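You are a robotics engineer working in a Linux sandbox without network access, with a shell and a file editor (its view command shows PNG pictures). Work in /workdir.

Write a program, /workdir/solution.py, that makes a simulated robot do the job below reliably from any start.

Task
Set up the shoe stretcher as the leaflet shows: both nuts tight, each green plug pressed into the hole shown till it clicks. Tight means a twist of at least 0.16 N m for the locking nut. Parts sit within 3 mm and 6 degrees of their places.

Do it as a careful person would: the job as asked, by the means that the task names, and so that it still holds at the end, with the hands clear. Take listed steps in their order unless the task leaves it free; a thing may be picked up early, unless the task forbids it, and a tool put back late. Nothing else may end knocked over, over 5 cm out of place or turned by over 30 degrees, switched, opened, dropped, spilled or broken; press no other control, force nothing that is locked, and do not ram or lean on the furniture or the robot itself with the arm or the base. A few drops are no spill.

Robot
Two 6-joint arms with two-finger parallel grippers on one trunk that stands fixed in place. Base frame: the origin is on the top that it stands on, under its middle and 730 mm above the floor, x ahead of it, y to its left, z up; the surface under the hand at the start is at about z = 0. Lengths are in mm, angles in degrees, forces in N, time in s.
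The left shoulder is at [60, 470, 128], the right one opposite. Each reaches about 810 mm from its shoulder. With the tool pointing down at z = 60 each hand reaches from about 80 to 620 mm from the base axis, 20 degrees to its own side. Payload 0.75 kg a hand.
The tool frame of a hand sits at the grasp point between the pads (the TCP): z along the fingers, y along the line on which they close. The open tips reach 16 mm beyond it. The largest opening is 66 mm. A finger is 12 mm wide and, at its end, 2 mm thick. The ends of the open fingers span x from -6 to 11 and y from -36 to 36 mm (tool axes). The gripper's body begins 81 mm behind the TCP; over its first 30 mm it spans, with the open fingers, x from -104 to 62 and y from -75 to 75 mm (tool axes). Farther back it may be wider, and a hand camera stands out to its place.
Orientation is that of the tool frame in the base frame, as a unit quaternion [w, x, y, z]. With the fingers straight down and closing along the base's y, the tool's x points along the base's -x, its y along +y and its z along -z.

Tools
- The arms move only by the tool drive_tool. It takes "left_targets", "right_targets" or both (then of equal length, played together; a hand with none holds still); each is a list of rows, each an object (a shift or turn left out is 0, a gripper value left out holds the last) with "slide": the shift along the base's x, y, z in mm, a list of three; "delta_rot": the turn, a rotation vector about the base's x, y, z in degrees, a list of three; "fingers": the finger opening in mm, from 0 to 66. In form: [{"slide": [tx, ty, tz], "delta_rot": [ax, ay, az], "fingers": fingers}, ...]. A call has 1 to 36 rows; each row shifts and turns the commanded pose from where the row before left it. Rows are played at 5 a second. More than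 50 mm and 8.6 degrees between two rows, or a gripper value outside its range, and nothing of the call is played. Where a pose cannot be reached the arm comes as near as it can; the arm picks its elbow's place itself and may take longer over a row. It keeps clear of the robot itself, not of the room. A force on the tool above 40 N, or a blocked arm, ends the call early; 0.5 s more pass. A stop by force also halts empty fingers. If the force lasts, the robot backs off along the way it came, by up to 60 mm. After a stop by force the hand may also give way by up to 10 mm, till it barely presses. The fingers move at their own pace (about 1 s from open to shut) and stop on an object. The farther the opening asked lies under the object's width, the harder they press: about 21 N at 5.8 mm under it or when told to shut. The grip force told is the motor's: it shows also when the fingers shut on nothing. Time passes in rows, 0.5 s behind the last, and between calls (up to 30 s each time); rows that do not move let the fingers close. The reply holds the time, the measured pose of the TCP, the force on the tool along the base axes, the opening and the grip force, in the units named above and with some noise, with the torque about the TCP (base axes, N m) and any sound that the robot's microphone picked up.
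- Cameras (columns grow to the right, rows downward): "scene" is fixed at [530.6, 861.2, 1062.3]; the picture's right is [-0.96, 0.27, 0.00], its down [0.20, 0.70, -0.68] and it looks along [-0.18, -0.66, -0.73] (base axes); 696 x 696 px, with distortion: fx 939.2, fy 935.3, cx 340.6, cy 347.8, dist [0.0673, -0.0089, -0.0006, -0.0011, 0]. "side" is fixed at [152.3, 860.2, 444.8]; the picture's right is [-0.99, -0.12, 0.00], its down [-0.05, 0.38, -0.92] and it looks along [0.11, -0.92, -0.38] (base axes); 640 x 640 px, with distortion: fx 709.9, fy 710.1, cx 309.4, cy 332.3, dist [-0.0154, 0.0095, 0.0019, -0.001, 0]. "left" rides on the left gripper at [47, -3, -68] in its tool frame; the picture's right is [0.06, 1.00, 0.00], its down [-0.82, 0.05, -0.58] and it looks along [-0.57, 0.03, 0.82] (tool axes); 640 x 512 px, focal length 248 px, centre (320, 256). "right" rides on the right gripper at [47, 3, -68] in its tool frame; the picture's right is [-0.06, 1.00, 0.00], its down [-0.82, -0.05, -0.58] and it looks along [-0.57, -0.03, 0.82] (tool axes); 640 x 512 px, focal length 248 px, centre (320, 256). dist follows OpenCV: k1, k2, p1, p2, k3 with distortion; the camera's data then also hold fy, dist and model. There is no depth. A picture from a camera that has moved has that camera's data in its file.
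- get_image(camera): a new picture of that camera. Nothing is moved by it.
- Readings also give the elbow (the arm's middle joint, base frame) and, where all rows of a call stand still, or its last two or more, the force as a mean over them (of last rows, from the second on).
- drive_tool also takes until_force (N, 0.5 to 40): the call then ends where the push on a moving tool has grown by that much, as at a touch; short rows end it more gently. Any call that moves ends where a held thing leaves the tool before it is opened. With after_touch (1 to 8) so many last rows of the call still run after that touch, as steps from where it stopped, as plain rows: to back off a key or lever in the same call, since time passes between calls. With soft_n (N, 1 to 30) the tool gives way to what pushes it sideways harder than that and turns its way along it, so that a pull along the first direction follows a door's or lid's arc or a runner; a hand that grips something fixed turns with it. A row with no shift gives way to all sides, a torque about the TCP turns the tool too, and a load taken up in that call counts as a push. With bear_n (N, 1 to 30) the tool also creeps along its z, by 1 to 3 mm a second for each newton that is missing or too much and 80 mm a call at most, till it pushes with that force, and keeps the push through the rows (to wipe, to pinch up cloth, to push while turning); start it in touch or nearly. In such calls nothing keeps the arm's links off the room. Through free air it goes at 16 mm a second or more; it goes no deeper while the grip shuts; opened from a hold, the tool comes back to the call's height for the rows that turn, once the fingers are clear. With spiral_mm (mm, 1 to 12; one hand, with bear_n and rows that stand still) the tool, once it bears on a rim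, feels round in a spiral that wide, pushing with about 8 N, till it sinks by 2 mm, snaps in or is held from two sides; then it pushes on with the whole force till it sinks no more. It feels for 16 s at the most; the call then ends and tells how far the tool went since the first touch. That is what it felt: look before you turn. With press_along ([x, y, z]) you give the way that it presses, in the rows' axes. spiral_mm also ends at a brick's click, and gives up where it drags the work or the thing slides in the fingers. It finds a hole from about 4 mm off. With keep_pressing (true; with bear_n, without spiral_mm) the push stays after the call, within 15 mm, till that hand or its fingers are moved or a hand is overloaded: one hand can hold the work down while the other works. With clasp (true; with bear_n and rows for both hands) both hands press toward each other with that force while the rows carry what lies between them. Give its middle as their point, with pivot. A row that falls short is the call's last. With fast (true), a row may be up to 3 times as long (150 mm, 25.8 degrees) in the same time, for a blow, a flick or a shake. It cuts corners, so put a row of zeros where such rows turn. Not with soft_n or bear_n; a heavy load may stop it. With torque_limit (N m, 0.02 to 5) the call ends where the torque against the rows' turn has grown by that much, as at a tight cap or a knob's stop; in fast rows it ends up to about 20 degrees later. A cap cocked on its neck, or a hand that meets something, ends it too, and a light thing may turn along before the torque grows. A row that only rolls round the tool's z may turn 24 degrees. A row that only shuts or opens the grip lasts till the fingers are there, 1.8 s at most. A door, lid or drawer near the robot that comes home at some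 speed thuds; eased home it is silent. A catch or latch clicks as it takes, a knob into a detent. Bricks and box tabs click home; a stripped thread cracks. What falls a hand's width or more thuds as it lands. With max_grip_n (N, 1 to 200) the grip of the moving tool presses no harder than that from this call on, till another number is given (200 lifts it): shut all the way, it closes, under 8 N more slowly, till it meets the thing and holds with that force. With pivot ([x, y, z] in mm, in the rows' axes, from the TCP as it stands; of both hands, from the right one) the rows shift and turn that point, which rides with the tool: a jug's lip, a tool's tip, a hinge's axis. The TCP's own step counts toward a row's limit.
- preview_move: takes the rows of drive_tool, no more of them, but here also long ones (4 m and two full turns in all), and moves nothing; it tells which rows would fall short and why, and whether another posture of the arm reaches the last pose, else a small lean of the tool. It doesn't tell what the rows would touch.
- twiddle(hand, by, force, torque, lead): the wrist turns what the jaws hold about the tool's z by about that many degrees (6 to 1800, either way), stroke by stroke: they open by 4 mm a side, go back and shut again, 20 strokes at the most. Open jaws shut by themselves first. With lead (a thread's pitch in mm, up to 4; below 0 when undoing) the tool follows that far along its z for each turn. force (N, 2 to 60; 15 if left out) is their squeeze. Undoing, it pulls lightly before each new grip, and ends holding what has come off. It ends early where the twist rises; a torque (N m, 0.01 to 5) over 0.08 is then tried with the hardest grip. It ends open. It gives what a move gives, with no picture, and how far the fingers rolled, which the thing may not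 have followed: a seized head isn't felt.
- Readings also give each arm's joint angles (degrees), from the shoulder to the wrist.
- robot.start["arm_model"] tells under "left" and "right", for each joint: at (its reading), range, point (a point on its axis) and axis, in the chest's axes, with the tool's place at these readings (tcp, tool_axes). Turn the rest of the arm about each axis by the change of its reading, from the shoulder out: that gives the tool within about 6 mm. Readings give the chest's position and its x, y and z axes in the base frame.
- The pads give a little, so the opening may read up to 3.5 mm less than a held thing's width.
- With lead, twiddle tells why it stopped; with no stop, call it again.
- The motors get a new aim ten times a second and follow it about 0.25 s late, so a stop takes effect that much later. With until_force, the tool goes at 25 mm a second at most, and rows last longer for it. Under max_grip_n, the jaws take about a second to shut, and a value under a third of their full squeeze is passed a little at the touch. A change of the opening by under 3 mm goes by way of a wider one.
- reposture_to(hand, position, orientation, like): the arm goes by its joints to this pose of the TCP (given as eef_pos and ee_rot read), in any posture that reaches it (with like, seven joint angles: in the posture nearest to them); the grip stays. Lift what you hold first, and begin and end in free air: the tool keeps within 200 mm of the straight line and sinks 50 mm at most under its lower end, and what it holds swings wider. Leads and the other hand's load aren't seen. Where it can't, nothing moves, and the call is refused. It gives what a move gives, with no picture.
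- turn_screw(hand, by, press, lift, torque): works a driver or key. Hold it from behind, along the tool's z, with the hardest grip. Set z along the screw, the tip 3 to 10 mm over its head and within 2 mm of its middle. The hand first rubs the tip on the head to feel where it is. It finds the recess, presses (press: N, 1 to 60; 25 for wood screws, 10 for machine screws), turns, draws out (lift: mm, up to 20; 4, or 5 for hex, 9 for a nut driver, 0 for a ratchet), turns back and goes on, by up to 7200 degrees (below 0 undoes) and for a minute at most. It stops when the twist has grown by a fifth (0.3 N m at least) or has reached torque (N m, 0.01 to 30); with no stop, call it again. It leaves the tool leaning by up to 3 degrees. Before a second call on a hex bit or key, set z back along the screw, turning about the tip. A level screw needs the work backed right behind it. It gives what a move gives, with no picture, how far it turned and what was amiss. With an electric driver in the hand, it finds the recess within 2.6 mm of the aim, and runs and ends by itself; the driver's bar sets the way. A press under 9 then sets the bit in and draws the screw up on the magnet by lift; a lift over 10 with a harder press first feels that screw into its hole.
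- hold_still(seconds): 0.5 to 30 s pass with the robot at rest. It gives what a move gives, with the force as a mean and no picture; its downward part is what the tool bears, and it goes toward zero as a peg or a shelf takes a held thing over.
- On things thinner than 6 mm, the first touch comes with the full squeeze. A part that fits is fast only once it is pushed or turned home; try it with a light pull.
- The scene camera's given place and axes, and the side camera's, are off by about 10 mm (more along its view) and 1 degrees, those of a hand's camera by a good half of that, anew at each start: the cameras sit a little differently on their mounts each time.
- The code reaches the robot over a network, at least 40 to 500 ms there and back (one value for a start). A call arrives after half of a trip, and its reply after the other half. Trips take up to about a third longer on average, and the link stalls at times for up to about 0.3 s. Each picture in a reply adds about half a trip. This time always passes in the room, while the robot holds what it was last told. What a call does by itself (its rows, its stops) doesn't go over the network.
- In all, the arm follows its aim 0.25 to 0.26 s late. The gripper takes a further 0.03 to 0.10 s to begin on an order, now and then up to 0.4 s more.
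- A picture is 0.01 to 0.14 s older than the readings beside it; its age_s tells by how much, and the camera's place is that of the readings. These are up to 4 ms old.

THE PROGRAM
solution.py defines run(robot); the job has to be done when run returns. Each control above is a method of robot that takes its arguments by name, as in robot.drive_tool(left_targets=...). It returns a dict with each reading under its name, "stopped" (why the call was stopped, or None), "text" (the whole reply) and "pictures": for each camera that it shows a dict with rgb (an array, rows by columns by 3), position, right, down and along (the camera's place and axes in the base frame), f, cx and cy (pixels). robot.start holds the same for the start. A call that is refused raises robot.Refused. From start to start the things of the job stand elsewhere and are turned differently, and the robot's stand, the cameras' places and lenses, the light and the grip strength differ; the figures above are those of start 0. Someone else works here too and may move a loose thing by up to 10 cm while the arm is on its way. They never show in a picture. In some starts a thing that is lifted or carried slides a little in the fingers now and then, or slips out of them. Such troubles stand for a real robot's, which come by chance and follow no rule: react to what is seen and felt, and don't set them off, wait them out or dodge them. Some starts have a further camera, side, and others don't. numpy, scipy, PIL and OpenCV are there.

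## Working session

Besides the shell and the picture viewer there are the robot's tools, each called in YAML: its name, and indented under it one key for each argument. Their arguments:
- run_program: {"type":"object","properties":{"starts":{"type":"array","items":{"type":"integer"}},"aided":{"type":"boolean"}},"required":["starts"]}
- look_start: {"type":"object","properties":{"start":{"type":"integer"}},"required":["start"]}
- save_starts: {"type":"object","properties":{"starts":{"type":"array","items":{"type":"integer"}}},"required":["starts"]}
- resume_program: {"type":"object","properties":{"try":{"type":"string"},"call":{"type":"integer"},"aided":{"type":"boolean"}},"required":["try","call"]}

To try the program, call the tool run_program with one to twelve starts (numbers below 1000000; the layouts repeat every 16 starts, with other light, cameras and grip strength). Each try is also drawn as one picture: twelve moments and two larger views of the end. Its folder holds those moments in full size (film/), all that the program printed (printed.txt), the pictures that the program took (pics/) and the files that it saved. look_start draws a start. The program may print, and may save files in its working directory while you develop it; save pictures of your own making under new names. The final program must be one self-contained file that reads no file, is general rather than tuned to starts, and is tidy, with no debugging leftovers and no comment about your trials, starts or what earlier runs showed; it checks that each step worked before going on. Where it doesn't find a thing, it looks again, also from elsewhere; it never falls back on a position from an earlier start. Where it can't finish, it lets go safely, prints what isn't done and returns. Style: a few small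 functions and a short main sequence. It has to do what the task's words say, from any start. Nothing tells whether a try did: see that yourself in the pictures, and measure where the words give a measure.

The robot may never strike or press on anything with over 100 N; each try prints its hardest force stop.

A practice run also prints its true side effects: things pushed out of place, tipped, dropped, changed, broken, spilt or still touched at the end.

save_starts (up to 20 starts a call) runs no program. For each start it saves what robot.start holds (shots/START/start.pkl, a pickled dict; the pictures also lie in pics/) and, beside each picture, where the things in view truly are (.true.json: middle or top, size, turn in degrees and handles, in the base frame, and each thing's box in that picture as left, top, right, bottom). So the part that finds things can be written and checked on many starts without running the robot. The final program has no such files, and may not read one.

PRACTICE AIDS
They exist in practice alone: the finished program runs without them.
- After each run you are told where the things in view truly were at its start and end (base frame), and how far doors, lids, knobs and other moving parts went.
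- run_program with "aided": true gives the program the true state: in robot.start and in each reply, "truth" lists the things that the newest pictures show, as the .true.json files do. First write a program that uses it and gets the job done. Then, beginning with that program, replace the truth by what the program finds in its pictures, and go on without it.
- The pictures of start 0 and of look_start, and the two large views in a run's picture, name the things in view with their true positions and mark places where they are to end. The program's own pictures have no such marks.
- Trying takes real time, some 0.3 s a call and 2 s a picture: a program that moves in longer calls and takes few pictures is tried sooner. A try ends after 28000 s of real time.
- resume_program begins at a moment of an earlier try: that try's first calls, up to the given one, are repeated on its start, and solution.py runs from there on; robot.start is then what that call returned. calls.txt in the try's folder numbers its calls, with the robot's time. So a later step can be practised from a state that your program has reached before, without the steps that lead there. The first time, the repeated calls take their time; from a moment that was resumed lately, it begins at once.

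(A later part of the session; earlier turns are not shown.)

```bash
cd /workdir && ls && wc -l src/*.py && cat exp.py && cat mk.sh && cat devlog.py
```

```text
ba.py
devlib.py
devlog.py
dl.sh
dv.py
ed.py
exp.py
exp_inject.py
geo.py
lay.py
mk.sh
mock.py
mock0.py
mont.py
o0.txt
o1.txt
pics
plot.py
runs
shots
sm.sh
solution.py
src
src_bak10
src_bak11
src_bak5
src_bak8
src_bak9
start0
t1.py
t10.py
t11.py
t12.py
t13.py
t14.py
t15.py
t16.py
t17.py
t18.py
t19.py
t2.py
t20.py
t21.py
t22.py
t23.py
t24.py
t25.py
t26.py
t27.py
t28.py
t29.py
t3.py
t30.py
t31.py
t32.py
t33.py
t34.py
t35.py
t36.py
t37.py
t38.py
t39.py
t4.py
t40.py
t41.py
t42.py
t43.py
t44.py
t45.py
t46.py
t47.py
t48.py
t49.py
t5.py
t50.py
t51.py
t52.py
t53.py
t54.py
t55.py
t56.py
t57.py
t58.py
t59.py
t6.py
t60.py
t61.py
t62.py
t63.py
t64.py
t65.py
t66.py
t67.py
t68.py
t69.py
t7.py
t70.py
t71.py
t72.py
t73.py
t74.py
t75.py
t76.py
t77.py
t78.py
t79.py
t8.py
t80.py
t81.py
t82.py
t83.py
t84.py
t85.py
t86.py
t87.py
t88.py
t9.py
tl.sh
tmp
   77 src/a_geom.py
  216 src/b_fit.py
  101 src/c_shapes.py
   33 src/d_kin.py
  289 src/e_arm.py
  199 src/f_find.py
  168 src/g_plan.py
  389 src/h_work.py
  117 src/i_main.py
 1589 total
CAP=3000
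_leaflet=leaflet
def leaflet(): return _leaflet()[:4]
cd /workdir; cat src/[a-y]_*.py devlog.py $1 > solution.py; python3 -c "import runpy;runpy.run_path('solution.py')"


import os, pickle, time, traceback
np.set_printoptions(precision=2, suppress=True, linewidth=200)
PARTS={'long pale':(140,-1),'short pale':(120,1),'long dark':(140,1),'short dark':(120,-1)}
SPY=[];NPIC=[0]
def note(*a):
    print(*a,file=open('log.txt','a'))
def looked(arm,picture,fit,before):
    NPIC[0]+=1
    moving=abs(arm.angles-arm.before_picture).max()
    if fit.support<.6 or moving>.3 or np.linalg.norm(difference(before,picture.camera)[:3])>3: note('      look#%d %s sup %.2f n %d'%(NPIC[0],arm.name,fit.support,fit.count),difference(before,picture.camera).round(1),'moving %.2f'%moving)
    pickle.dump(dict(n=NPIC[0],hand=arm.name,gain=arm.gain,camera=picture.camera,mount=arm.mount,opening=arm.opening,tool=arm.tool,angles=arm.angles,held=arm.held and (arm.held.kind.name,arm.held.pose),truth=SPY[0].truth,bed=SPY[0].bed,call=SPY[0].n,images=SPY[0].images,support=fit.support),open('looks.pkl','ab'))
def truth_bed(truth):
    t=[t for t in truth if 'bed' in t['name']]
    return shift(t[0]['centre'][0],t[0]['centre'][1],0)@turn(Z,t[0]['yaw']+90) if t else None
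def versus(thing):
    S=SPY[0]
    if not S.truth: return ''
    P=apply(thing.pose,thing.kind.skin);c=apply(thing.pose,(thing.kind.skin.min(0)+thing.kind.skin.max(0))/2)
    C=[(apply(inv(S.bed),t['centre'])-c,t) for t in S.truth if thing.kind.name in t['name']]
    if not C: return '| unseen'
    d,t=min(C,key=lambda x:np.linalg.norm(x[0]))
    return '| true %s t%d'%(d.round(1),t['tilt'])+(' y%d'%t['yaw'] if 'plug' not in t['name'] else '')
def tell(pre,old,new):
    note(pre,'#%d %s sup %.2f at %s t%.0f d %s'%(NPIC[0],new.kind.name,new.support,new.pose[:3,3].round(1),new.tilt,(difference(old.pose,new.pose) if not new.kind.round else new.middle-old.middle).round(1)),versus(new))
def tell_held(arm,picture,goal,held):
    T=picture.camera@inv(arm.mount)@held.pose
    note('    #%d held sup %.2f d %s off %s'%(NPIC[0],held.support,difference(arm.held.pose,held.pose).round(1),difference(goal.pose,T).round(1)),versus(Thing(held.kind,T)))
def state(a):
    r=a.reply;return 'open %.1f grip %.1f F %s'%(a.opening,r[a.name+'_grasp_force'],np.array(r[a.name+'_force']))
class Spy:
    def __init__(m,robot):
        m.r=robot;m.start=robot.start;m.Refused=robot.Refused;m.truth=robot.start.get('truth');m.n=0;m.t=0;m.images=0;m.bed=m.truth and truth_bed(m.truth);SPY[:]=[m]
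    def __getattr__(m,name):
        def call(**k):
            m.n+=1
            try: r=getattr(m.r,name)(**k)
            except m.Refused as e: note('   REFUSED',name,e);raise
            m.t=r.get('time_s',m.t)
            if m.t>CAP or os.path.exists('/workdir/STOP'): raise TimeoutError('dev cap')
            if name=='get_image':
                m.truth=r.get('truth');m.images+=1
                if m.truth and truth_bed(m.truth) is not None: m.bed=truth_bed(m.truth)
            else:
                extra=' | '.join(l for l in r['text'].split('\n') if l.strip() and not l.startswith(('left_','right_','time_s','chest','left joints allow','right joints allow','stops so far')))
                if extra: note('   [%d %s t%.0f] %s'%(m.n,name,r.get('time_s',0),extra[:200]))
            return r
        return call

CAP=2300;RESUME=None;UNTIL=99
def checkpoint(bench,goals):
    th=lambda t:(t.kind.name,t.pose,t.support)
    d=dict(arms=[{a:b for a,b in vars(arm).items() if a not in('robot','chain','held')} for arm in bench.arms],things=[th(t) for t in bench.things],busy=bench.arms.index(bench.busy),bed=bench.landmarks is BED,lost=bench.lost and th(bench.lost),
           goals=[[i for i,t in enumerate(bench.things) if t is g.thing] for g in goals],state=[(g.done,g.turned) for g in goals],n=SPY[0].n,truthbed=SPY[0].bed)
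    pickle.dump(d,open('check%d.pkl'%SPY[0].n,'wb'));note('CHECK call',SPY[0].n,'cpu %.0f'%time.process_time())
def dev_resume(robot):
    d=pickle.load(open(RESUME,'rb'));K={k.name:k for f in FAMILIES for k in f};bench=Bench.__new__(Bench);bench.arms=[];robot.n=d['n'];robot.bed=d['truthbed']
    for a in d['arms']:
        arm=Arm.__new__(Arm);vars(arm).update(a,robot=robot,chain=Chain(a['side']),held=None);bench.arms.append(arm)
    mk=lambda n,T,s:Thing(K[n],T,s)
    bench.things=[mk(*t) for t in d['things']];bench.busy=bench.arms[d['busy']];bench.lost=d['lost'] and mk(*d['lost']);bench.landmarks=BED if d['bed'] else BED+BOARD;bench.scatter=np.array([30,30,25,0]);bench.random=np.random.default_rng(1);goals=leaflet()
    for g,i,st in zip(goals,d['goals'],d['state']): g.thing=bench.things[i[0]] if i else None;g.done,g.turned=st
    dev_work(bench,goals)
def dev_work(bench,goals):
    achieve(bench,goals[:UNTIL]);review(bench,goals[:UNTIL]);achieve(bench,goals[:UNTIL]);stand_clear(bench)
```

```bash
cd /workdir && cat src/a_geom.py src/b_fit.py src/c_shapes.py
```

```text
import contextlib
import copy
import functools
import itertools

import cv2
import numpy as np
from scipy.spatial import ConvexHull
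from scipy.spatial.transform import Rotation

cv2.setNumThreads(1)
X, Y, Z = np.eye(3)


# ---------------------------------------------------------------- poses (4 x 4 matrices; mm and degrees)

def unit(v):
    return v / np.maximum(np.linalg.norm(v, axis=-1, keepdims=True), 1e-9)


def pose(rotation=np.eye(3), place=(0, 0, 0)):
    T = np.eye(4)
    T[:3, :3], T[:3, 3] = rotation, place
    return T


def shift(x=0.0, y=0.0, z=0.0):
    return pose(place=(x, y, z))


def turn(axis, angle):
    return pose(cv2.Rodrigues(np.radians(angle) * np.asarray(axis, float))[0])


def inv(T):
    return pose(T[:3, :3].T, -T[:3, :3].T @ T[:3, 3])


def apply(T, points):
    """Points carried by a pose, or by each of a stack of poses."""
    return np.asarray(points, float) @ np.swapaxes(T[..., :3, :3], -1, -2) + (T[:, None, :3, 3] if T.ndim > 2 else T[:3, 3])


def from_twist(twist):
    return shift(*twist[:3]) @ turn(twist[3:], 1)


def twist_of(T):
    return np.r_[T[:3, 3], Rotation.from_matrix(T[:3, :3]).as_rotvec(degrees=True)]


def difference(A, B):
    """Shift and turn, along the base's axes, that take pose A to pose B."""
    return twist_of(pose(B[:3, :3] @ A[:3, :3].T, B[:3, 3] - A[:3, 3]))


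def moved(T, twist):
    """Pose T shifted, and turned about its own origin, along the base's axes."""
    return pose(turn(twist[3:], 1)[:3, :3] @ T[:3, :3], T[:3, 3] + twist[:3])


def angle_between(a, b):
    return np.degrees(np.arccos(np.clip(unit(a) @ unit(b), -1, 1)))


def swing(a, b):
    """The shortest turn that takes direction a to direction b."""
    axis = np.cross(a, b)
    if np.linalg.norm(axis) < 1e-6:
        axis = np.cross(a, X if abs(unit(a)[0]) < 0.9 else Y)
    return turn(unit(axis), angle_between(a, b))


def heading(v):
    return np.degrees(np.arctan2(v[1], v[0]))


# ---------------------------------------------------------------- fitting shapes to the edges in a picture

# How a thing differs from what is around it, as weights on the six `traits` of a colour.
GREEN, BLUE, YELLOW, RED = (-0.5, 1, -0.5, 0, 0, 0), (-1, 0, 1, 0, 0, 0), (1, 0, -1, 0, 0, 0), (1, -1, 0, 0, 0, 0)
DARK, GREY, PLAIN = (0, 0, 0, -0.1, 0, 0), (-1, 0, 1, -0.05, 0, 0), (0, 0, 0, 0, 0, 0)
PALE, BRASS = (0, 0, 0, 0, 0.12, 0), (0, 0, 0, 0, 0, 0.5)
CREAM, STEEL, BURNT = np.float32([190, 180, 160]), np.float32([112, 113, 111]), 245
CONTRAST = np.array([[0.33, 0.33, 0.33], [1.2, -1.2, 0], [0.5, 0.5, -1]], np.float32)


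class Solid:
    """A convex piece. It shows its silhouette and its creases that are sharper than `crease` degrees."""

    def __init__(self, points, tint=PLAIN, crease=180):
        hull = ConvexHull(points)
        face, corner = np.nonzero(hull.neighbors > np.arange(len(hull.neighbors))[:, None])
        normals = np.stack([hull.equations[face, :3], hull.equations[hull.neighbors[face, corner], :3]], 1)
        ends = hull.points[np.stack([hull.simplices[face, (corner + k) % 3] for k in (1, 2)], 1)]
        bend = (normals[:, 0] * normals[:, 1]).sum(1)
        real = bend < 0.99999
        self.ends, self.normals, self.sharp = ends[real], normals[real], bend[real] < np.cos(np.radians(crease))
        self.points, self.tint = hull.points[hull.vertices], tint
        self.planes = np.unique(hull.equations.round(4), axis=0)

    def edges(self, eye):
        """The edges that face the eye: their ends, a direction that points out of the piece, and their tints."""
        facing = ((eye - self.ends[:, :1]) * self.normals).sum(2) > 0
        rim = facing[:, 0] != facing[:, 1]
        seen = rim | (self.sharp & facing[:, 0])
        return self.ends[seen], self.normals[seen].sum(1), np.outer(rim[seen], self.tint)


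class Mark:
    """A line on a surface, seen from within `cone` degrees of `normal`. A loop has the tint on its inside."""
    planes = None

    def __init__(self, points, normal, tint=PLAIN, cone=80, inside=None):
        self.points = np.asarray(points, float)
        self.ends = np.stack([self.points[:-1], self.points[1:]], 1)
        self.outward = self.ends.mean(1) - (self.points.mean(0) if inside is None else inside)
        self.normal, self.tint, self.least = unit(np.asarray(normal, float)), tint, np.cos(np.radians(cone))

    def edges(self, eye):
        seen = unit(eye - self.ends[:, 0]) @ self.normal > self.least
        return self.ends[seen], self.outward[seen], np.tile(self.tint, (seen.sum(), 1))


def hidden(planes, eye, points, margin):
    """Which points lie in or behind a convex piece that is grown by the margin."""
    at_eye = planes[:, :3] @ eye + planes[:, 3] - margin
    at_point = points @ planes[:, :3].T + planes[:, 3] - margin
    with np.errstate(divide="ignore", invalid="ignore"):
        crossing = at_eye / (at_eye - at_point)
    enter = np.where(at_eye > 0, np.where(at_point < 0, crossing, 9), 0).max(1)
    leave = np.where((at_eye <= 0) & (at_point > 0), crossing, 1).min(1)
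    return enter < leave


class Picture:
    """A hand camera's picture. `camera` is its pose, and `fingers` marks the pixels that the fingers cover.
    A colour channel that is burnt out is taken to be as bright as the other two."""

    def __init__(self, data, gain=1.0):
        raw = data["rgb"].astype(np.float32)
        self.rgb = raw * np.float32(gain)
        self.rgb += np.clip((raw - BURNT) / 7, 0, 1) * ((self.rgb / CREAM).max(2, keepdims=True) * CREAM - self.rgb)
        self.f, self.centre = data["f"], np.array([data["cx"], data["cy"]]) - 0.5
        self.size = np.array(self.rgb.shape[1::-1])
        self.fingers = np.zeros(self.rgb.shape[:2], np.uint8)
        self.camera, self.located = np.eye(4), False

    def pixels(self, points):
        """Where points that are given in the camera's frame show."""
        return points[..., :2] / np.maximum(points[..., 2:], 1.0) * self.f + self.centre

    def project(self, points):
        return self.pixels(apply(inv(self.camera), points))

    def clear(self, pixels, border=4):
        """Which pixels lie inside the picture and off the fingers."""
        within = np.clip(pixels, border, self.size - 1 - border)
        column, row = np.moveaxis(np.rint(within).astype(int), -1, 0)
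        return (within == pixels).all(-1) & (self.fingers[row, column] == 0)

    def covered(self, clouds, width):
        """Marks the pixels that convex clouds of points cover, which are given in the camera's frame, and a rim."""
        mask = np.zeros_like(self.fingers)
        for points in clouds:
            cv2.fillConvexPoly(mask, cv2.convexHull(np.clip(self.pixels(points), -9000, 9000).round().astype(np.int32)), 1)
        return cv2.dilate(mask, np.ones((2 * width + 1,) * 2, np.uint8))

    def sample(self, pixels):
        pixels = np.atleast_2d(pixels).astype(np.float32)
        grid = pixels if pixels.ndim == 3 else pixels[None]
        return cv2.remap(self.rgb, grid, None, cv2.INTER_LINEAR, borderMode=cv2.BORDER_REPLICATE).reshape(
            pixels.shape[:-1] + (3,))


def traits(rgb):
    """A colour's shares of red, green and blue, its brightness, and how much it looks like pale wood and like brass.
    In the shade, pale wood is as brown as the table; that counts a little."""
    total = rgb.sum(-1, keepdims=True) + 30
    red, yellow = np.moveaxis(-np.diff(np.log(rgb + 5), axis=-1), -1, 0)[..., None]
    pale = np.clip((yellow - 0.14) / 0.1, 0, 1) * np.interp(red, (-0.12, -0.1, 0.18, 0.23, 0.3, 0.36), (0, 1, 1, 0.25, 0.25, 0))
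    brass = np.clip((yellow - 0.55) / 0.4, 0, 1) * (red > 0) * (red < 0.7 * yellow)
    return np.concatenate([(rgb + 10) / total, np.log(total / 330), pale, brass], -1)


def outline(picture, shape, seen_as, screens=(), most=500):
    """Points on the visible edges of a shape whose pose in the camera's frame is `seen_as`.

    `screens` are pairs of a piece and its pose in the camera's frame that may stand in front.
    Returns the points, the edges' outward normals in the picture, and their tints."""
    eye = inv(seen_as)[:3, 3]
    found = [piece.edges(eye) for piece in shape]
    ends, outward, tints = (np.concatenate(part) for part in zip(*found))
    on_solid = np.repeat([piece.planes is not None for piece in shape], [len(part[0]) for part in found])
    along, sight = ends[:, 1] - ends[:, 0], ends.mean(1) - eye
    across = np.cross(along, sight)
    length = np.linalg.norm(across, axis=1) / np.maximum((sight ** 2).sum(1), 60.0 ** 2) * picture.f
    total = np.cumsum(length)
    marks = np.arange(1.0, total[-1], 2.5) if len(total) else np.zeros(0)
    edge = np.searchsorted(total, marks)
    points = ends[edge, 1] - along[edge] * ((total[edge] - marks) / length[edge])[:, None]
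    in_camera = apply(seen_as, points)
    keep = np.flatnonzero((in_camera[:, 2] > 15) & picture.clear(picture.pixels(in_camera)))
    keep = keep[::len(keep) // most + 1]
    for piece in shape:
        if piece.planes is not None:
            keep = keep[~(on_solid[edge[keep]] & hidden(piece.planes, eye, points[keep], -0.3))]
    for piece, place in screens:
        keep = keep[~hidden(piece.planes, inv(place)[:3, 3], apply(inv(place), in_camera[keep]), 1.0)]
    edge = edge[keep]
    normals = across[edge] * np.where((across[edge] * outward[edge]).sum(1) < 0, -1, 1)[:, None]
    return points[keep], unit((normals @ seen_as[:3, :3].T)[:, :2]), tints[edge]


def edge_candidates(picture, pixels, normals, tints, reach, count=4):
    """The likeliest edges within reach of each pixel along its normal: how far off they are, and their weights."""
    step = 0.5 if reach < 8 else 1.0
    side = int(2 / step)
    offsets = np.arange(-np.ceil(reach) - 3, np.ceil(reach) + 3.1, step)
    line = pixels[:, None] + offsets[:, None] * normals[:, None]
    tangents = (normals[:, ::-1] * [1, -1])[:, None]
    colours = sum(picture.sample(line + k * tangents) for k in (-1, 0, 1)) / 3
    slope = cv2.Sobel(colours, -1, 1, 0, ksize=1) @ CONTRAST.T / (2 * step)
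    slope = np.linalg.norm(cv2.GaussianBlur(slope, (3, 1), 0), axis=2)
    middle, before, after = slope[:, side:-side], slope[:, side - 1:-side - 1], slope[:, side + 1:1 - side]
    look = traits(colours)
    change = ((look[:, :-2 * side] - look[:, 2 * side:]) * tints[:, None]).sum(2)
    weight = np.clip((middle - 1.0) / (3 + 0.05 * colours[:, side:-side].mean(2)), 0, 1.5) ** 0.7
    weight *= np.where(tints.any(1)[:, None], np.clip(0.2 + change / 0.03, 0.02, 1), 0.5)
    weight *= (middle > before) & (middle >= after) & picture.clear(line[:, side:-side], 2)
    where = offsets[side:-side] + 0.5 * step * (before - after) / np.minimum(before - 2 * middle + after, -1e-6)
    best = np.argsort(-weight, 1)[:, :count]
    return np.take_along_axis(where, best, 1), np.take_along_axis(weight, best, 1)


class Sight:
    """One shape in one picture; its pose in the camera's frame is `before @ correction @ after`."""

    def __init__(self, picture, shape, before, after=np.eye(4), screens=(), most=500):
        self.picture, self.shape, self.before, self.after = picture, shape, before, after
        self.screens, self.most = screens, most

    def measure(self, correction, reach):
        seen_as = self.before @ correction @ self.after
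        points, self.normals, tints = outline(self.picture, self.shape, seen_as, self.screens, self.most)
        self.points, self.pixels = apply(self.after, points), self.picture.pixels(apply(seen_as, points))
        self.tinted = tints.any(1)
        if len(points):
            self.offsets, self.weights = edge_candidates(self.picture, self.pixels, self.normals, tints, reach)
        return len(points)

    def equations(self, correction, spread):
        """Each edge point's slope, gap to the edges near it, and weight."""
        T = self.before @ correction
        points = apply(T, self.points)
        gaps = self.offsets - ((self.picture.pixels(points) - self.pixels) * self.normals).sum(1)[:, None]
        weights = self.weights * np.exp(-0.5 * (gaps / spread) ** 2)
        total = weights.sum(1)
        depth = np.maximum(points[:, 2:], 1.0)
        slope = np.c_[self.normals, -(self.normals * points[:, :2] / depth).sum(1)] * self.picture.f / depth
        slope = slope @ T[:3, :3]
        slope = np.c_[slope, np.radians(np.cross(self.points, slope))]
        return slope, (weights * gaps).sum(1) / (total + 1e-9), total / (total + 0.25)


def spread_of(*sigmas):
    return np.diag(np.square(np.array(sigmas, float)))


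class Fit:
    """The correction that best lays the sights on their pictures' edges, given its expected covariance.

    `support` is the share of edge points that found an edge, and `certainty` the inverse covariance."""

    def __init__(self, sights, covariance, reaches):
        self.correction, self.support, self.count = np.eye(4), 0.0, 0
        self.certainty = np.zeros((6, 6))
        prior = np.linalg.inv(covariance)
        for reach in reaches:
            live = [sight for sight in sights if sight.measure(self.correction, reach)]
            if not live:
                self.support, self.count = 0.0, 0
                return
            for spread in np.maximum(reach * np.array([0.6, 0.45, 0.33, 0.25, 0.18, 0.13]), 0.7):
                parts = [sight.equations(self.correction, spread) for sight in live]
                slope, gap, weight = (np.concatenate(part) for part in zip(*parts))
                weighted = slope.T * weight / (4 * spread ** 2)
                self.certainty = weighted @ slope
                step = np.linalg.solve(self.certainty + prior, weighted @ gap - prior @ twist_of(self.correction))
                self.correction = self.correction @ from_twist(step)
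            self.support, self.count = weight.mean() / 0.8, len(weight)


# ---------------------------------------------------------------- the shapes of things

def box(x0, x1, y0, y1, z0, z1, chamfer=0.0):
    c = chamfer
    return np.array([*itertools.product((x0, x1), (y0, y1), (z0, z1 - c)),
                     *itertools.product((x0 + c, x1 - c), (y0 + c, y1 - c), (z1,))], float)


def circle(radius, z, sides=20):
    angles = np.linspace(0, 2 * np.pi, sides + 1)
    return np.c_[radius * np.cos(angles), radius * np.sin(angles), np.full(sides + 1, z)]


def lathe(profile, sides=20):
    return np.vstack([circle(radius, z, sides)[1:] for radius, z in profile])


def along_edges(solids, spacing):
    """Points about `spacing` apart on the edges of convex pieces."""
    points = np.vstack([np.linspace(*solid.ends.swapaxes(0, 1), 24).reshape(-1, 3) for solid in solids])
    return points[np.unique(np.rint(points / spacing), axis=0, return_index=True)[1]]


def station_shape(y):
    wedge = [(x, y + side * half, z) for x, half in ((-60, 2.7), (-20.5, 7)) for side in (1, -1) for z in (40, 48.5)]
    return [Solid(box(-99, 133, y - 39.7, y + 39.7, 28, 40), YELLOW, 60),
            Solid(box(85, 105, y - 5.8, y + 5.8, 40, 78, 2)),
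            Solid(lathe([(4, 78), (4, 93), (3, 94)], 12) + [95, y, 0]),
            Solid(box(-70, -20, y + 20, y + 28, 40, 48, 2)),
            Solid(box(-70, -20, y - 28, y - 20, 40, 48, 2)),
            Solid(wedge, YELLOW, 60),
            Solid(lathe([(3.8, -20), (3.8, 50)], 8)[:, [2, 0, 1]] + [0, y, 44.5], DARK)]


BED = [Solid(box(-140, 140, -135, 135, 12, 28, 2), BLUE), *station_shape(72), *station_shape(-72)]
RACK_HOLES = [(-110, y) for y in (240, 300, -240, -300)]
BOARD = [Solid(box(-125, -95, y - 50, y + 50, 12, 22), YELLOW) for y in (270, -270)]
BOARD += [Mark(circle(4, 22, 12) + [x, y, 0], Z, DARK) for x, y in RACK_HOLES]
BOARD += [Mark([(x, -406, 12), (x, 406, 12)], Z, BLUE, 88, (0, 0, 12)) for x in (152, -152)]
BOARD += [Mark([(-152, y, z), (152, y, z)], facing * y * Y, BLUE, 89, (0, 0, z)) for y in (406, -406) for z, facing in ((12, -1), (24, 1))]
FURNITURE = np.array([(-155, 155, -420, 420, 12), (-155, 155, 406, 420, 24), (-155, 155, -420, -406, 24),
                      (-125, -95, 220, 320, 22), (-125, -95, -320, -220, 22), (-140, 140, -135, 135, 28),
                      *[(x0, x1, y - half, y + half, top) for y in (72, -72) for x0, x1, half, top in
                        ((-99, 133, 40, 40), (-70, -20, 28, 48), (-20, 50, 4, 48), (85, 105, 6, 94))]], np.float32)
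GRID = np.stack(np.meshgrid(np.arange(-450, 400, 2.0), np.arange(-750, 750, 2.0), indexing="ij"), -1)
FLOOR = np.max([top * ((GRID > (x0, y0)) & (GRID < (x1, y1))).all(-1) for x0, x1, y0, y1, top in FURNITURE], 0)


def cells_of(points):
    """The rows and columns of the grid's cells under the points."""
    index = np.rint((np.asarray(points)[..., :2] - GRID[0, 0]) / 2).astype(int)
    return tuple(np.moveaxis(np.clip(index, 0, np.subtract(FLOOR.shape, 1)), -1, 0))


def heel_shape(tint):
    """The origin lies under the slot, and the round side points along x."""
    arc = np.radians(np.linspace(-90, 90, 9))
    plan = np.r_[[(-32, 25.6), (-32, -25.6)], np.c_[4.1 + 27.9 * np.cos(arc), 25.6 * np.sin(arc)]]
    points = [(1.8 + scale * x, scale * y, z) for z, scale in ((0, 0.965), (5.6, 1.01), (29, 0.96), (40, 0.805)) for x, y in plan]
    slot = [(10.5 * a, 6.3 * b, 40) for a, b in ((1, 1), (1, -1), (-1, -1), (-1, 1), (1, 1))]
    return [Solid(points, tint, 50), Mark(slot, Z, DARK, inside=(0, 0, 40))]


def toe_holes(length, bulge):
    """The far and the near hole."""
    return np.array([(-43, 16 * bulge, 40.6), (-85, 16 * bulge, 33)]) - [(0, 0, 1.3), (0, 0, 3)] * np.array(length < 130)


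def toe_shape(length, bulge, tint):
    """The origin lies at the foot of the back end of the flat side, and the toe points along -x."""
    ribs = [(0, 31.1, 51.7), (0.12, 33.8, 49), (0.25, 36.2, 44.7), (0.4, 37.7, 41.6), (0.55, 38, 38.7), (0.7, 35.6, 34.3),
            (0.82, 30.4, 30), (0.92, 22.4, 25.6), (0.97, 14.3, 22.6), (1, 6.8, 17.6)]
    section = [(0, 0), (0, 1), (0.32, 1), (0.65, 0.953), (0.867, 0.828), (0.962, 0.657), (1, 0.29), (0.99, 0)]
    points = [(-length * along, bulge * width * a, height * b) for along, width, height in ribs for a, b in section]
    return [Solid(points, tint, 50)] + [Mark(circle(5.7, 0, 12) + hole, Z, DARK, 50) for hole in toe_holes(length, bulge)]


NUT = [Solid(lathe([(14.7, 4.5), (14.7, 14), (13.5, 16)], 24), PLAIN, 50), Solid(lathe([(8.2, 0), (8.2, 4.5)], 12), YELLOW),
       Mark(circle(6.7, 16.2), Z, YELLOW), Mark(circle(4.4, 16.2), Z, DARK),
       Mark(circle(8.2, 0), -Z, YELLOW), Mark(circle(4.4, 0), -Z, DARK)]
PLUG = [Solid(lathe([(9.9, 6.8), (9.9, 15.4), (9.1, 17.3), (7, 20.2), (3, 21.8)]), GREEN, 70),
        Solid(lathe([(2.9, 0), (2.9, 7)], 10))]

FINGER_EDGE = np.array([(17.4, 18.1, -25), (8.6, 1, 16.3), (8.6, 0, 16.3), (-1.5, 0, 16.3), (-23.6, 6.2, -45)])
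FINGER_PIECES = [np.r_[FINGER_EDGE, [(-1.5, 1, 16.3), (-23.6, 27, -45), (19, 5, -32), (19, 21, -32)]],
                 np.array([(x, y, z) for x, z in ((18, -28), (29, -40), (32, -52), (27, -66), (-30, -66), (-24, -45))
                           for y in (5 - (z + 28) / 10, 21 - (z + 28) / 2.2)]),
                 box(-30, 27, 8, 42, -81, -62)]


def finger_edges(opening):
    lines = []
    for side in (1, -1):
        line = (FINGER_EDGE + [0, opening / 2, 0]) * [1, side, 1]
        inside = np.array([0, side * (opening / 2 + 14), -30])
        lines += [Mark(part, (1, 0, -1), DARK, 170, inside) for part in (line[:2], line[2:])]
    return lines


def finger_clouds(opening):
    return [(piece + [0, opening / 2, 0]) * [1, side, 1] for piece in FINGER_PIECES for side in (1, -1)]
```

```bash
cd /workdir && cat src/d_kin.py src/e_arm.py
```

```text
# ---------------------------------------------------------------- the arms' joints

UPPER_ARM, FOREARM, HAND = np.array([59.55, 0, 300]), 300.0, 199.7
LOWEST, HIGHEST = np.array([[-174, -101, 16, -174, -103, -174], [174, 68, 175, 174, 124, 174]], float)


class Chain:
    """The six joints of one arm: waist, shoulder, elbow, forearm roll, wrist pitch and wrist roll."""

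    def __init__(self, side):
        self.side, self.shoulder = side, np.array([60, 470.0 * side, 128])
        self.axes = np.array([-side * Z, Y, Y, -side * Z, Y, -side * Z])
        self.links = np.array([self.shoulder, (0, 0, 0), UPPER_ARM, FOREARM * Z, (0, 0, 0), (0, 0, 0)])

    def tool(self, angles):
        steps = [shift(*link) @ turn(axis, angle) for link, axis, angle in zip(self.links, self.axes, angles)]
        return functools.reduce(np.matmul, steps) @ shift(z=HAND)

    def angles(self, tool, least_bend=0):
        """The joint angles that come nearest to a pose, or to a stack of poses, with the elbow up."""
        x, y, z = np.moveaxis(tool[..., :3, 3] - HAND * tool[..., :3, 2] - self.shoulder, -1, 0)
        upper, crook = np.linalg.norm(UPPER_ARM), np.arctan2(UPPER_ARM[0], UPPER_ARM[2])
        stretch = (x * x + y * y + z * z - upper ** 2 - FOREARM ** 2) / (2 * upper * FOREARM)
        bend = np.arccos(np.clip(stretch, -1, np.cos(np.radians(least_bend))))
        waist, elbow = np.arctan2(y, x), bend + crook
        shoulder = np.arctan2(np.hypot(x, y), z) - crook - np.arctan2(FOREARM * np.sin(bend), upper + FOREARM * np.cos(bend))
        forearm = Rotation.from_euler("ZY", np.stack([waist, shoulder + elbow], -1)).as_matrix()
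        wrist = np.swapaxes(forearm, -1, -2) @ tool[..., :3, :3]
        roll, spin = np.arctan2(wrist[..., 1, 2], wrist[..., 0, 2]), np.arctan2(wrist[..., 2, 1], -wrist[..., 2, 0])
        pitch = np.arccos(np.clip(wrist[..., 2, 2], -1, 1))
        return np.degrees(np.stack([waist, shoulder, elbow, roll, pitch, spin], -1)) * self.axes.sum(1)


# ---------------------------------------------------------------- one arm, steered in the bed's frame

DOWN = turn(Y, 180)
FRICTION = np.array([0.1, 0.55, 0.27, 0.18, 0.17, 0.1])
PASSING = slice(20, 26)
RAIL = np.array([-582, 285])


class Trouble(Exception):
    """A step went wrong in a way that calls for a fresh look."""


def droop(angles):
    """How many degrees each joint sinks under the arm's weight."""
    upper, fore, hand = np.sin(np.radians(np.cumsum(angles[..., [1, 2, 4]], -1) + [11, 0, 0])).T
    return np.stack([0 * hand, 1.05 * upper + 0.45 * fore, 0.45 * fore + 0.2 * hand, 0 * hand, 0.15 * hand, 0 * hand], -1)


def camera_pose(data):
    return pose(Rotation.from_matrix(np.array([data["right"], data["down"], data["along"]]).T).as_matrix(), data["position"])


def white_balance(picture):
    """The gains that give the board its true colour or, if the board is burnt out, the steel plates on the bed."""
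    def colours(xs, ys, z):
        pixels = picture.project([(x, side * y, z) for x in xs for y in ys for side in (1, -1)])
        return picture.sample(pixels[picture.clear(pixels)])

    board = colours(range(-145, 150, 10), range(150, 220, 10), 12)
    board = np.median(board[board[:, 2] >= np.median(board[:, 2])], 0)
    return CREAM / board if board.max() < BURNT else STEEL / np.median(colours(range(-10, 70, 4), (45, 55, 90, 100), 40), 0)


class Arm:
    """The readings are off by some degrees, so each picture of the bed refines `errors`: the place of the base (6),
    the joints' offsets (6), the tool's seat (6), the links' bending (2), and offsets that pass with the posture (6)."""

    def __init__(self, robot, name, side):
        self.robot, self.name, self.side, self.chain = robot, name, side, Chain(side)
        self.clicked, self.wanted, self.mishaps = False, np.eye(4), []
        self.read(robot.start)
        self.told_mount = inv(self.chain.tool(self.angles)) @ camera_pose(robot.start["pictures"][name])
        self.mount, self.gain, self.base = self.told_mount, np.ones(3), np.eye(4)
        self.errors, self.looked_from, self.held = np.zeros(26), self.angles, None
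        self.covariance = spread_of(25, 25, 1, 0.1, 0.1, 3, *[2.5] * 6, 1, 1, 1, 0.4, 0.4, 0.4, 0.5, 0.5, *[0.15] * 6)
        self.rest()

    def read(self, reply):
        w, x, y, z = reply[self.name + "_ee_rot"]
        told = pose(Rotation.from_quat([x, y, z, w]).as_matrix(), reply[self.name + "_eef_pos"])
        self.angles, self.opening = self.chain.angles(told), reply[self.name + "_opening"]
        self.force, self.twist = reply[self.name + "_force"][2], -told[:3, 2] @ reply[self.name + "_ft_torque"]
        self.squeeze = reply[self.name + "_grasp_force"]
        self.clicked |= "snap" in reply["text"]
        self.reply = reply  #D

    def offsets(self, angles, errors):
        return errors[6:12] + errors[PASSING] + droop(angles) * [0, errors[18], errors[19], 0, 0, 0]

    def tool_at(self, angles, errors):
        tool = self.chain.tool(angles + self.offsets(angles, errors))
        return self.base @ from_twist(errors[:6]) @ tool @ from_twist(errors[12:18])

    @property
    def tool(self):
        return self.tool_at(self.angles, self.errors)

    @property
    def roll(self):
        return -self.side * self.angles[5]

    @property
    def holding(self):
        return self.opening > 3

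    def angles_for(self, tool):
        """The joint readings at which the tool has this pose, or this stack of poses."""
        true = self.chain.angles(inv(self.base @ from_twist(self.errors[:6])) @ tool @ inv(from_twist(self.errors[12:18])), 12)
        return true - self.offsets(true, self.errors)

    def rail_room(self, angles):
        """How far the upper arm keeps from the rail on the side wall, at each row of joint readings."""
        base = self.base @ from_twist(self.errors[:6])
        waist, shoulder = np.radians(angles + self.offsets(angles, self.errors)).T[:2]
        upper = np.c_[np.sin(shoulder) * np.cos(waist), -self.side * np.sin(shoulder) * np.sin(waist), np.cos(shoulder)]
        return unit((upper @ base[:3, :3].T)[:, :0:-1]) @ ((apply(base, self.chain.shoulder)[1:] - RAIL) * (1, -1)) - 38

    def picture(self):
        reply = self.robot.get_image(camera=self.name)
        data = reply["pictures"][self.name]
        self.clicked |= "snap" in reply["text"]
        self.before_picture = self.angles  #D
        self.angles = self.chain.angles(camera_pose(data) @ inv(self.told_mount))
        return self.mounted(Picture(data, self.gain))

    def mounted(self, picture):
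        picture.camera = self.tool @ self.mount
        picture.fingers = picture.covered([apply(inv(self.mount), cloud) for cloud in finger_clouds(self.opening)], 3)
        return picture

    def find_mount(self, picture):
        """Measure from the fingers' edges where the camera sits on the hand. Returns whether they were found."""
        picture.fingers, best = np.zeros_like(picture.fingers), 0
        for offset in itertools.product((0, 8, -8), (0, 8, -8), (0, 13, -13)):
            guess = self.told_mount @ shift(*offset)
            fit = Fit([Sight(picture, finger_edges(self.opening), np.eye(4), inv(guess))],
                      spread_of(8, 8, 8, 0.7, 0.7, 0.7), (30, 15, 8, 5, 3))
            if fit.support > best:
                best, self.mount = fit.support, guess @ inv(fit.correction)
        self.mounted(picture)
        return best > 0.8

    def locate(self, picture, landmarks, screens=()):
        """Refine the arm's errors and the picture's pose from the landmarks; `screens` may hide parts of them."""
        fade = np.ones(26)
        fade[PASSING] = np.exp(-np.linalg.norm(self.angles - self.looked_from) / 25)
        errors = self.errors * fade
        covariance = self.covariance * np.outer(fade, fade) + np.diag(0.15 ** 2 * (1 - fade ** 2))
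        camera = self.tool_at(self.angles, errors) @ self.mount
        slopes = np.array([twist_of(inv(self.tool_at(self.angles, errors + step) @ self.mount) @ camera)
                           for step in np.eye(26) * 0.01]).T / 0.01
        expected = slopes @ covariance @ slopes.T + spread_of(0.3, 0.3, 0.3, 0.08, 0.08, 0.08)
        doubt = np.sqrt(np.trace(expected[:3, :3]) + 20 * np.trace(expected[3:, 3:]))
        reaches = [reach for reach in (30, 18, 10, 6) if reach < 2 * doubt] + [4, 2.5]
        screens = [(piece, inv(camera) @ place) for piece, place in screens]
        fit = Fit([Sight(picture, landmarks, np.eye(4), inv(camera), screens)], expected, reaches)
        if fit.support > 0.5:
            gain = covariance @ slopes.T @ np.linalg.inv(expected)
            errors = errors + gain @ twist_of(fit.correction)
            covariance = covariance - gain @ (expected - np.linalg.inv(np.linalg.inv(expected) + fit.certainty)) @ gain.T
            camera = camera @ inv(fit.correction)
        self.errors, self.covariance, self.looked_from, picture.camera = errors, covariance, self.angles, camera
        return fit

    def doubt(self, size=1.2):
        """Allow for the bed having been nudged by about so many mm."""
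        self.covariance = self.covariance + spread_of(size, size, 0, 0, 0, size / 5, *[0] * 20)

    def find_bed(self, picture):
        """Take the bed's frame from the largest blue patch, and set the camera's colours right."""
        cells = np.stack(np.meshgrid(np.arange(0, 700, 5.0), np.arange(-500, 500, 5.0), [28.0]), -1)[:, :, 0]
        pixels = picture.project(apply(self.base, cells))
        blue = np.where(picture.clear(pixels), traits(picture.sample(pixels)) @ BLUE, np.nan)
        blue = np.nan_to_num(blue - np.nanmean(blue))
        match = cv2.blur(blue, (56, 54)) - 0.5 * cv2.blur(blue, (60, 90))
        middle = cells[np.unravel_index(match.argmax(), match.shape)] * [1, 1, 0]
        guesses = []
        for yaw, x, y in itertools.product((0, -15, 15), (0, -25, 25), (0, -25, 25)):
            guess = copy.copy(self)
            guess.base = inv(shift(*middle) @ shift(x, y) @ turn(Z, yaw))
            guesses.append((guess.locate(copy.copy(picture), BED + BOARD).support, guess.base))
            if guesses[-1][0] > 0.8:
                break
        support, base = max(guesses, key=lambda guess: guess[0])
        if support < 0.6:
            return False
        self.base = base
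        self.locate(picture, BED + BOARD)
        self.gain = white_balance(picture)
        note("  gain", self.name, self.gain.round(2))  #D
        return True

    def rest(self):
        """Have the motors hold the arm where it is. From then on `aim` is the very pose that the robot was told."""
        self.aim, self.lead = np.clip(self.angles - droop(self.angles), LOWEST, HIGHEST), np.zeros(6)
        tool = self.chain.tool(self.aim)
        with contextlib.suppress(self.robot.Refused):
            self.read(self.robot.reposture_to(hand=self.name, position=list(tool[:3, 3]), like=list(np.insert(self.aim, 2, 0)),
                                              orientation=list(np.roll(Rotation.from_matrix(tool[:3, :3]).as_quat(), 1))))

    def play(self, aims, fingers=None, **options):
        """Send the motors through these joint angles, one row each. Returns why the robot stopped, if it did."""
        for first in range(0, len(aims), 36):
            chunk = aims[first:first + 36]
            tools = [self.chain.tool(angles) for angles in [self.aim, *chunk]]
            rows = [dict(slide=list(step[:3]), delta_rot=list(step[3:])) for step in map(difference, tools, tools[1:])]
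            if fingers is not None:
                rows[0]["fingers"] = float(np.clip(fingers, 0, 66))
            try:
                reply = self.robot.drive_tool(**{self.name + "_targets": rows}, **options)
            except self.robot.Refused as refusal:
                self.rest()
                raise Trouble(refusal)
            self.read(reply)
            self.aim = chunk[-1]
            if reply["stopped"] or "out of reach" in reply["text"]:
                self.rest()
                return reply["stopped"] or "out of reach"

    def follow(self, path, pace=1.0, **options):
        """Go through these joint readings, easing in and out, and leading each joint by its friction."""
        start = self.angles
        path = np.clip(np.unwrap([start, *path], period=360, axis=0), LOWEST, HIGHEST)
        path = np.vstack([path[0], *[np.linspace(a, b, int(abs(b - a).max() / 5) + 2)[1:] for a, b in zip(path, path[1:])]])
        tools = [self.chain.tool(angles) for angles in path]
        steps = np.array(list(map(difference, tools, tools[1:])))
        length = np.r_[0, np.cumsum(np.maximum(np.linalg.norm(steps[:, :3], axis=1) / 40,
                                               np.linalg.norm(steps[:, 3:], axis=1) / 6.5) + 1e-6)]
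        count = int(length[-1] / pace + min(2, np.sqrt(3 * length[-1] / pace))) + 1
        speeds = np.minimum(np.minimum(np.arange(1, count + 1), np.arange(count, 0, -1)), 3)
        marks = np.cumsum(speeds) / speeds.sum() * length[-1]
        rows = np.array([np.interp(marks, length, joint) for joint in path.T]).T
        bias = self.aim + droop(start) - start - self.lead
        aims, lead = [], self.lead
        for row, step in zip(rows, np.diff([start, *rows], axis=0)):
            lead = np.clip(lead + 12 * step, -FRICTION, FRICTION)
            aims.append(row - droop(row) + lead + bias * np.exp(-np.linalg.norm(row - start) / 25))
        stopped = self.play(aims + aims[-1:] * int(length[-1] > 0.5), **options)
        if not stopped:
            self.lead = lead
        return stopped

    def line(self, goal, pace=1.0, **options):
        """Move the tool straight to a pose."""
        start = self.tool
        step = difference(start, goal)
        count = int(max(np.linalg.norm(step[:3]) / 15, np.linalg.norm(step[3:]) / 5)) + 1
        return self.follow(self.angles_for(np.array([moved(start, step * k / count) for k in range(1, count + 1)])), pace, **options)

    def swing_to(self, goal, **options):
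        """Move by the joints to a pose."""
        return self.follow(np.linspace(self.angles, self.angles_for(goal), 4)[1:], **options)

    def settle(self, held, goal, tolerance=1.5):
        """Bring a pose that rides with the tool to a goal. Returns whether it got about there."""
        for _ in range(3):
            if stopped := self.line(goal @ inv(held), 0.6):
                raise Trouble(stopped)
            error = difference(self.tool @ held, goal)
            if abs(error[2]) < tolerance and np.linalg.norm(error[:2]) < 3:
                break
        self.nudge(held, goal, 0.8, 2)
        return np.linalg.norm(difference(self.tool @ held, goal)) < 6

    def nudge(self, held, goal, tolerance, tries):
        """Bring a riding pose over the goal by the wrist alone, which moves the tool in finer steps than the arm."""
        def error_at(angles):
            return difference(self.tool_at(angles, self.errors) @ held, goal)[[0, 1, 5]]

        for _ in range(tries):
            error = error_at(self.angles)
            if np.linalg.norm(error[:2]) < tolerance and abs(error[2]) < 0.8:
                break
            slopes = np.array([error - error_at(self.angles + step) for step in np.eye(6)[3:]]).T
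            self.follow([self.angles + np.r_[0, 0, 0, np.clip(np.linalg.solve(slopes, error), -2, 2)]])

    def lower(self, held, goal, height, force):
        """Sink by the shoulder until a riding pose is so high over the goal, or the tool bears with that force.
        The wrist keeps it over the goal. Returns the height that it got to."""
        for _ in range(30):
            gap = (self.tool @ held - goal)[2, 3]
            note("      lower", difference(goal, self.tool @ held).round(1), "F %.1f" % self.force)  #D
            if gap < height + 0.5 or self.force > force:
                break
            if self.force < 12:
                self.nudge(held, goal, 0.6, 3)
            if self.follow([self.angles + np.clip((gap - height) / 9, 0.15, 0.3) * np.eye(6)[1]]):
                break
        gap = (self.tool @ held - goal)[2, 3]
        note("      lowered %.1f" % gap, state(self))  #D
        if self.force > 10:
            self.rest()
        return gap

    def grip(self, opening, force=200):
        return self.play([self.aim] * 2, opening, max_grip_n=force)

    def spin(self, angle, step, bear=False):
        """Roll the tool about its own z, by so many degrees a row, and let it come to rest.
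        If it is to bear down, the shoulder takes up its friction meanwhile, so that the tool cannot drift upward."""
        rows = int(np.ceil(abs(angle) / step))
        shares = np.minimum(np.arange(0 if bear else 1, rows + 2) / rows, 1)
        aims = self.aim - self.side * angle * shares[:, None] * np.eye(6)[5]
        aims[:-1, 1] += bear * FRICTION[1]
        if stopped := self.play(aims):
            raise Trouble(stopped)

    def steady(self, held, goal):
        """Bring a riding pose to a goal for good: rolling to and fro shakes the joints free of their friction."""
        for _ in range(3):
            error = difference(self.tool @ held, goal)[:3]
            note("      steady", -error.round(1), self.lead)  #D
            if np.linalg.norm(error / (2.2, 2.2, 3.2)) < 1 and not self.lead.any():
                break
            change = 0.6 * (self.angles_for(goal @ inv(held)) - self.angles) * [1, 1, 1, 1, 1, 0] - self.lead
            self.lead = np.zeros(6)
            self.play([self.aim + change - self.side * np.eye(6)[5] * roll for roll in 23 * np.r_[0:6, 6:-1:-1, 0]])
```

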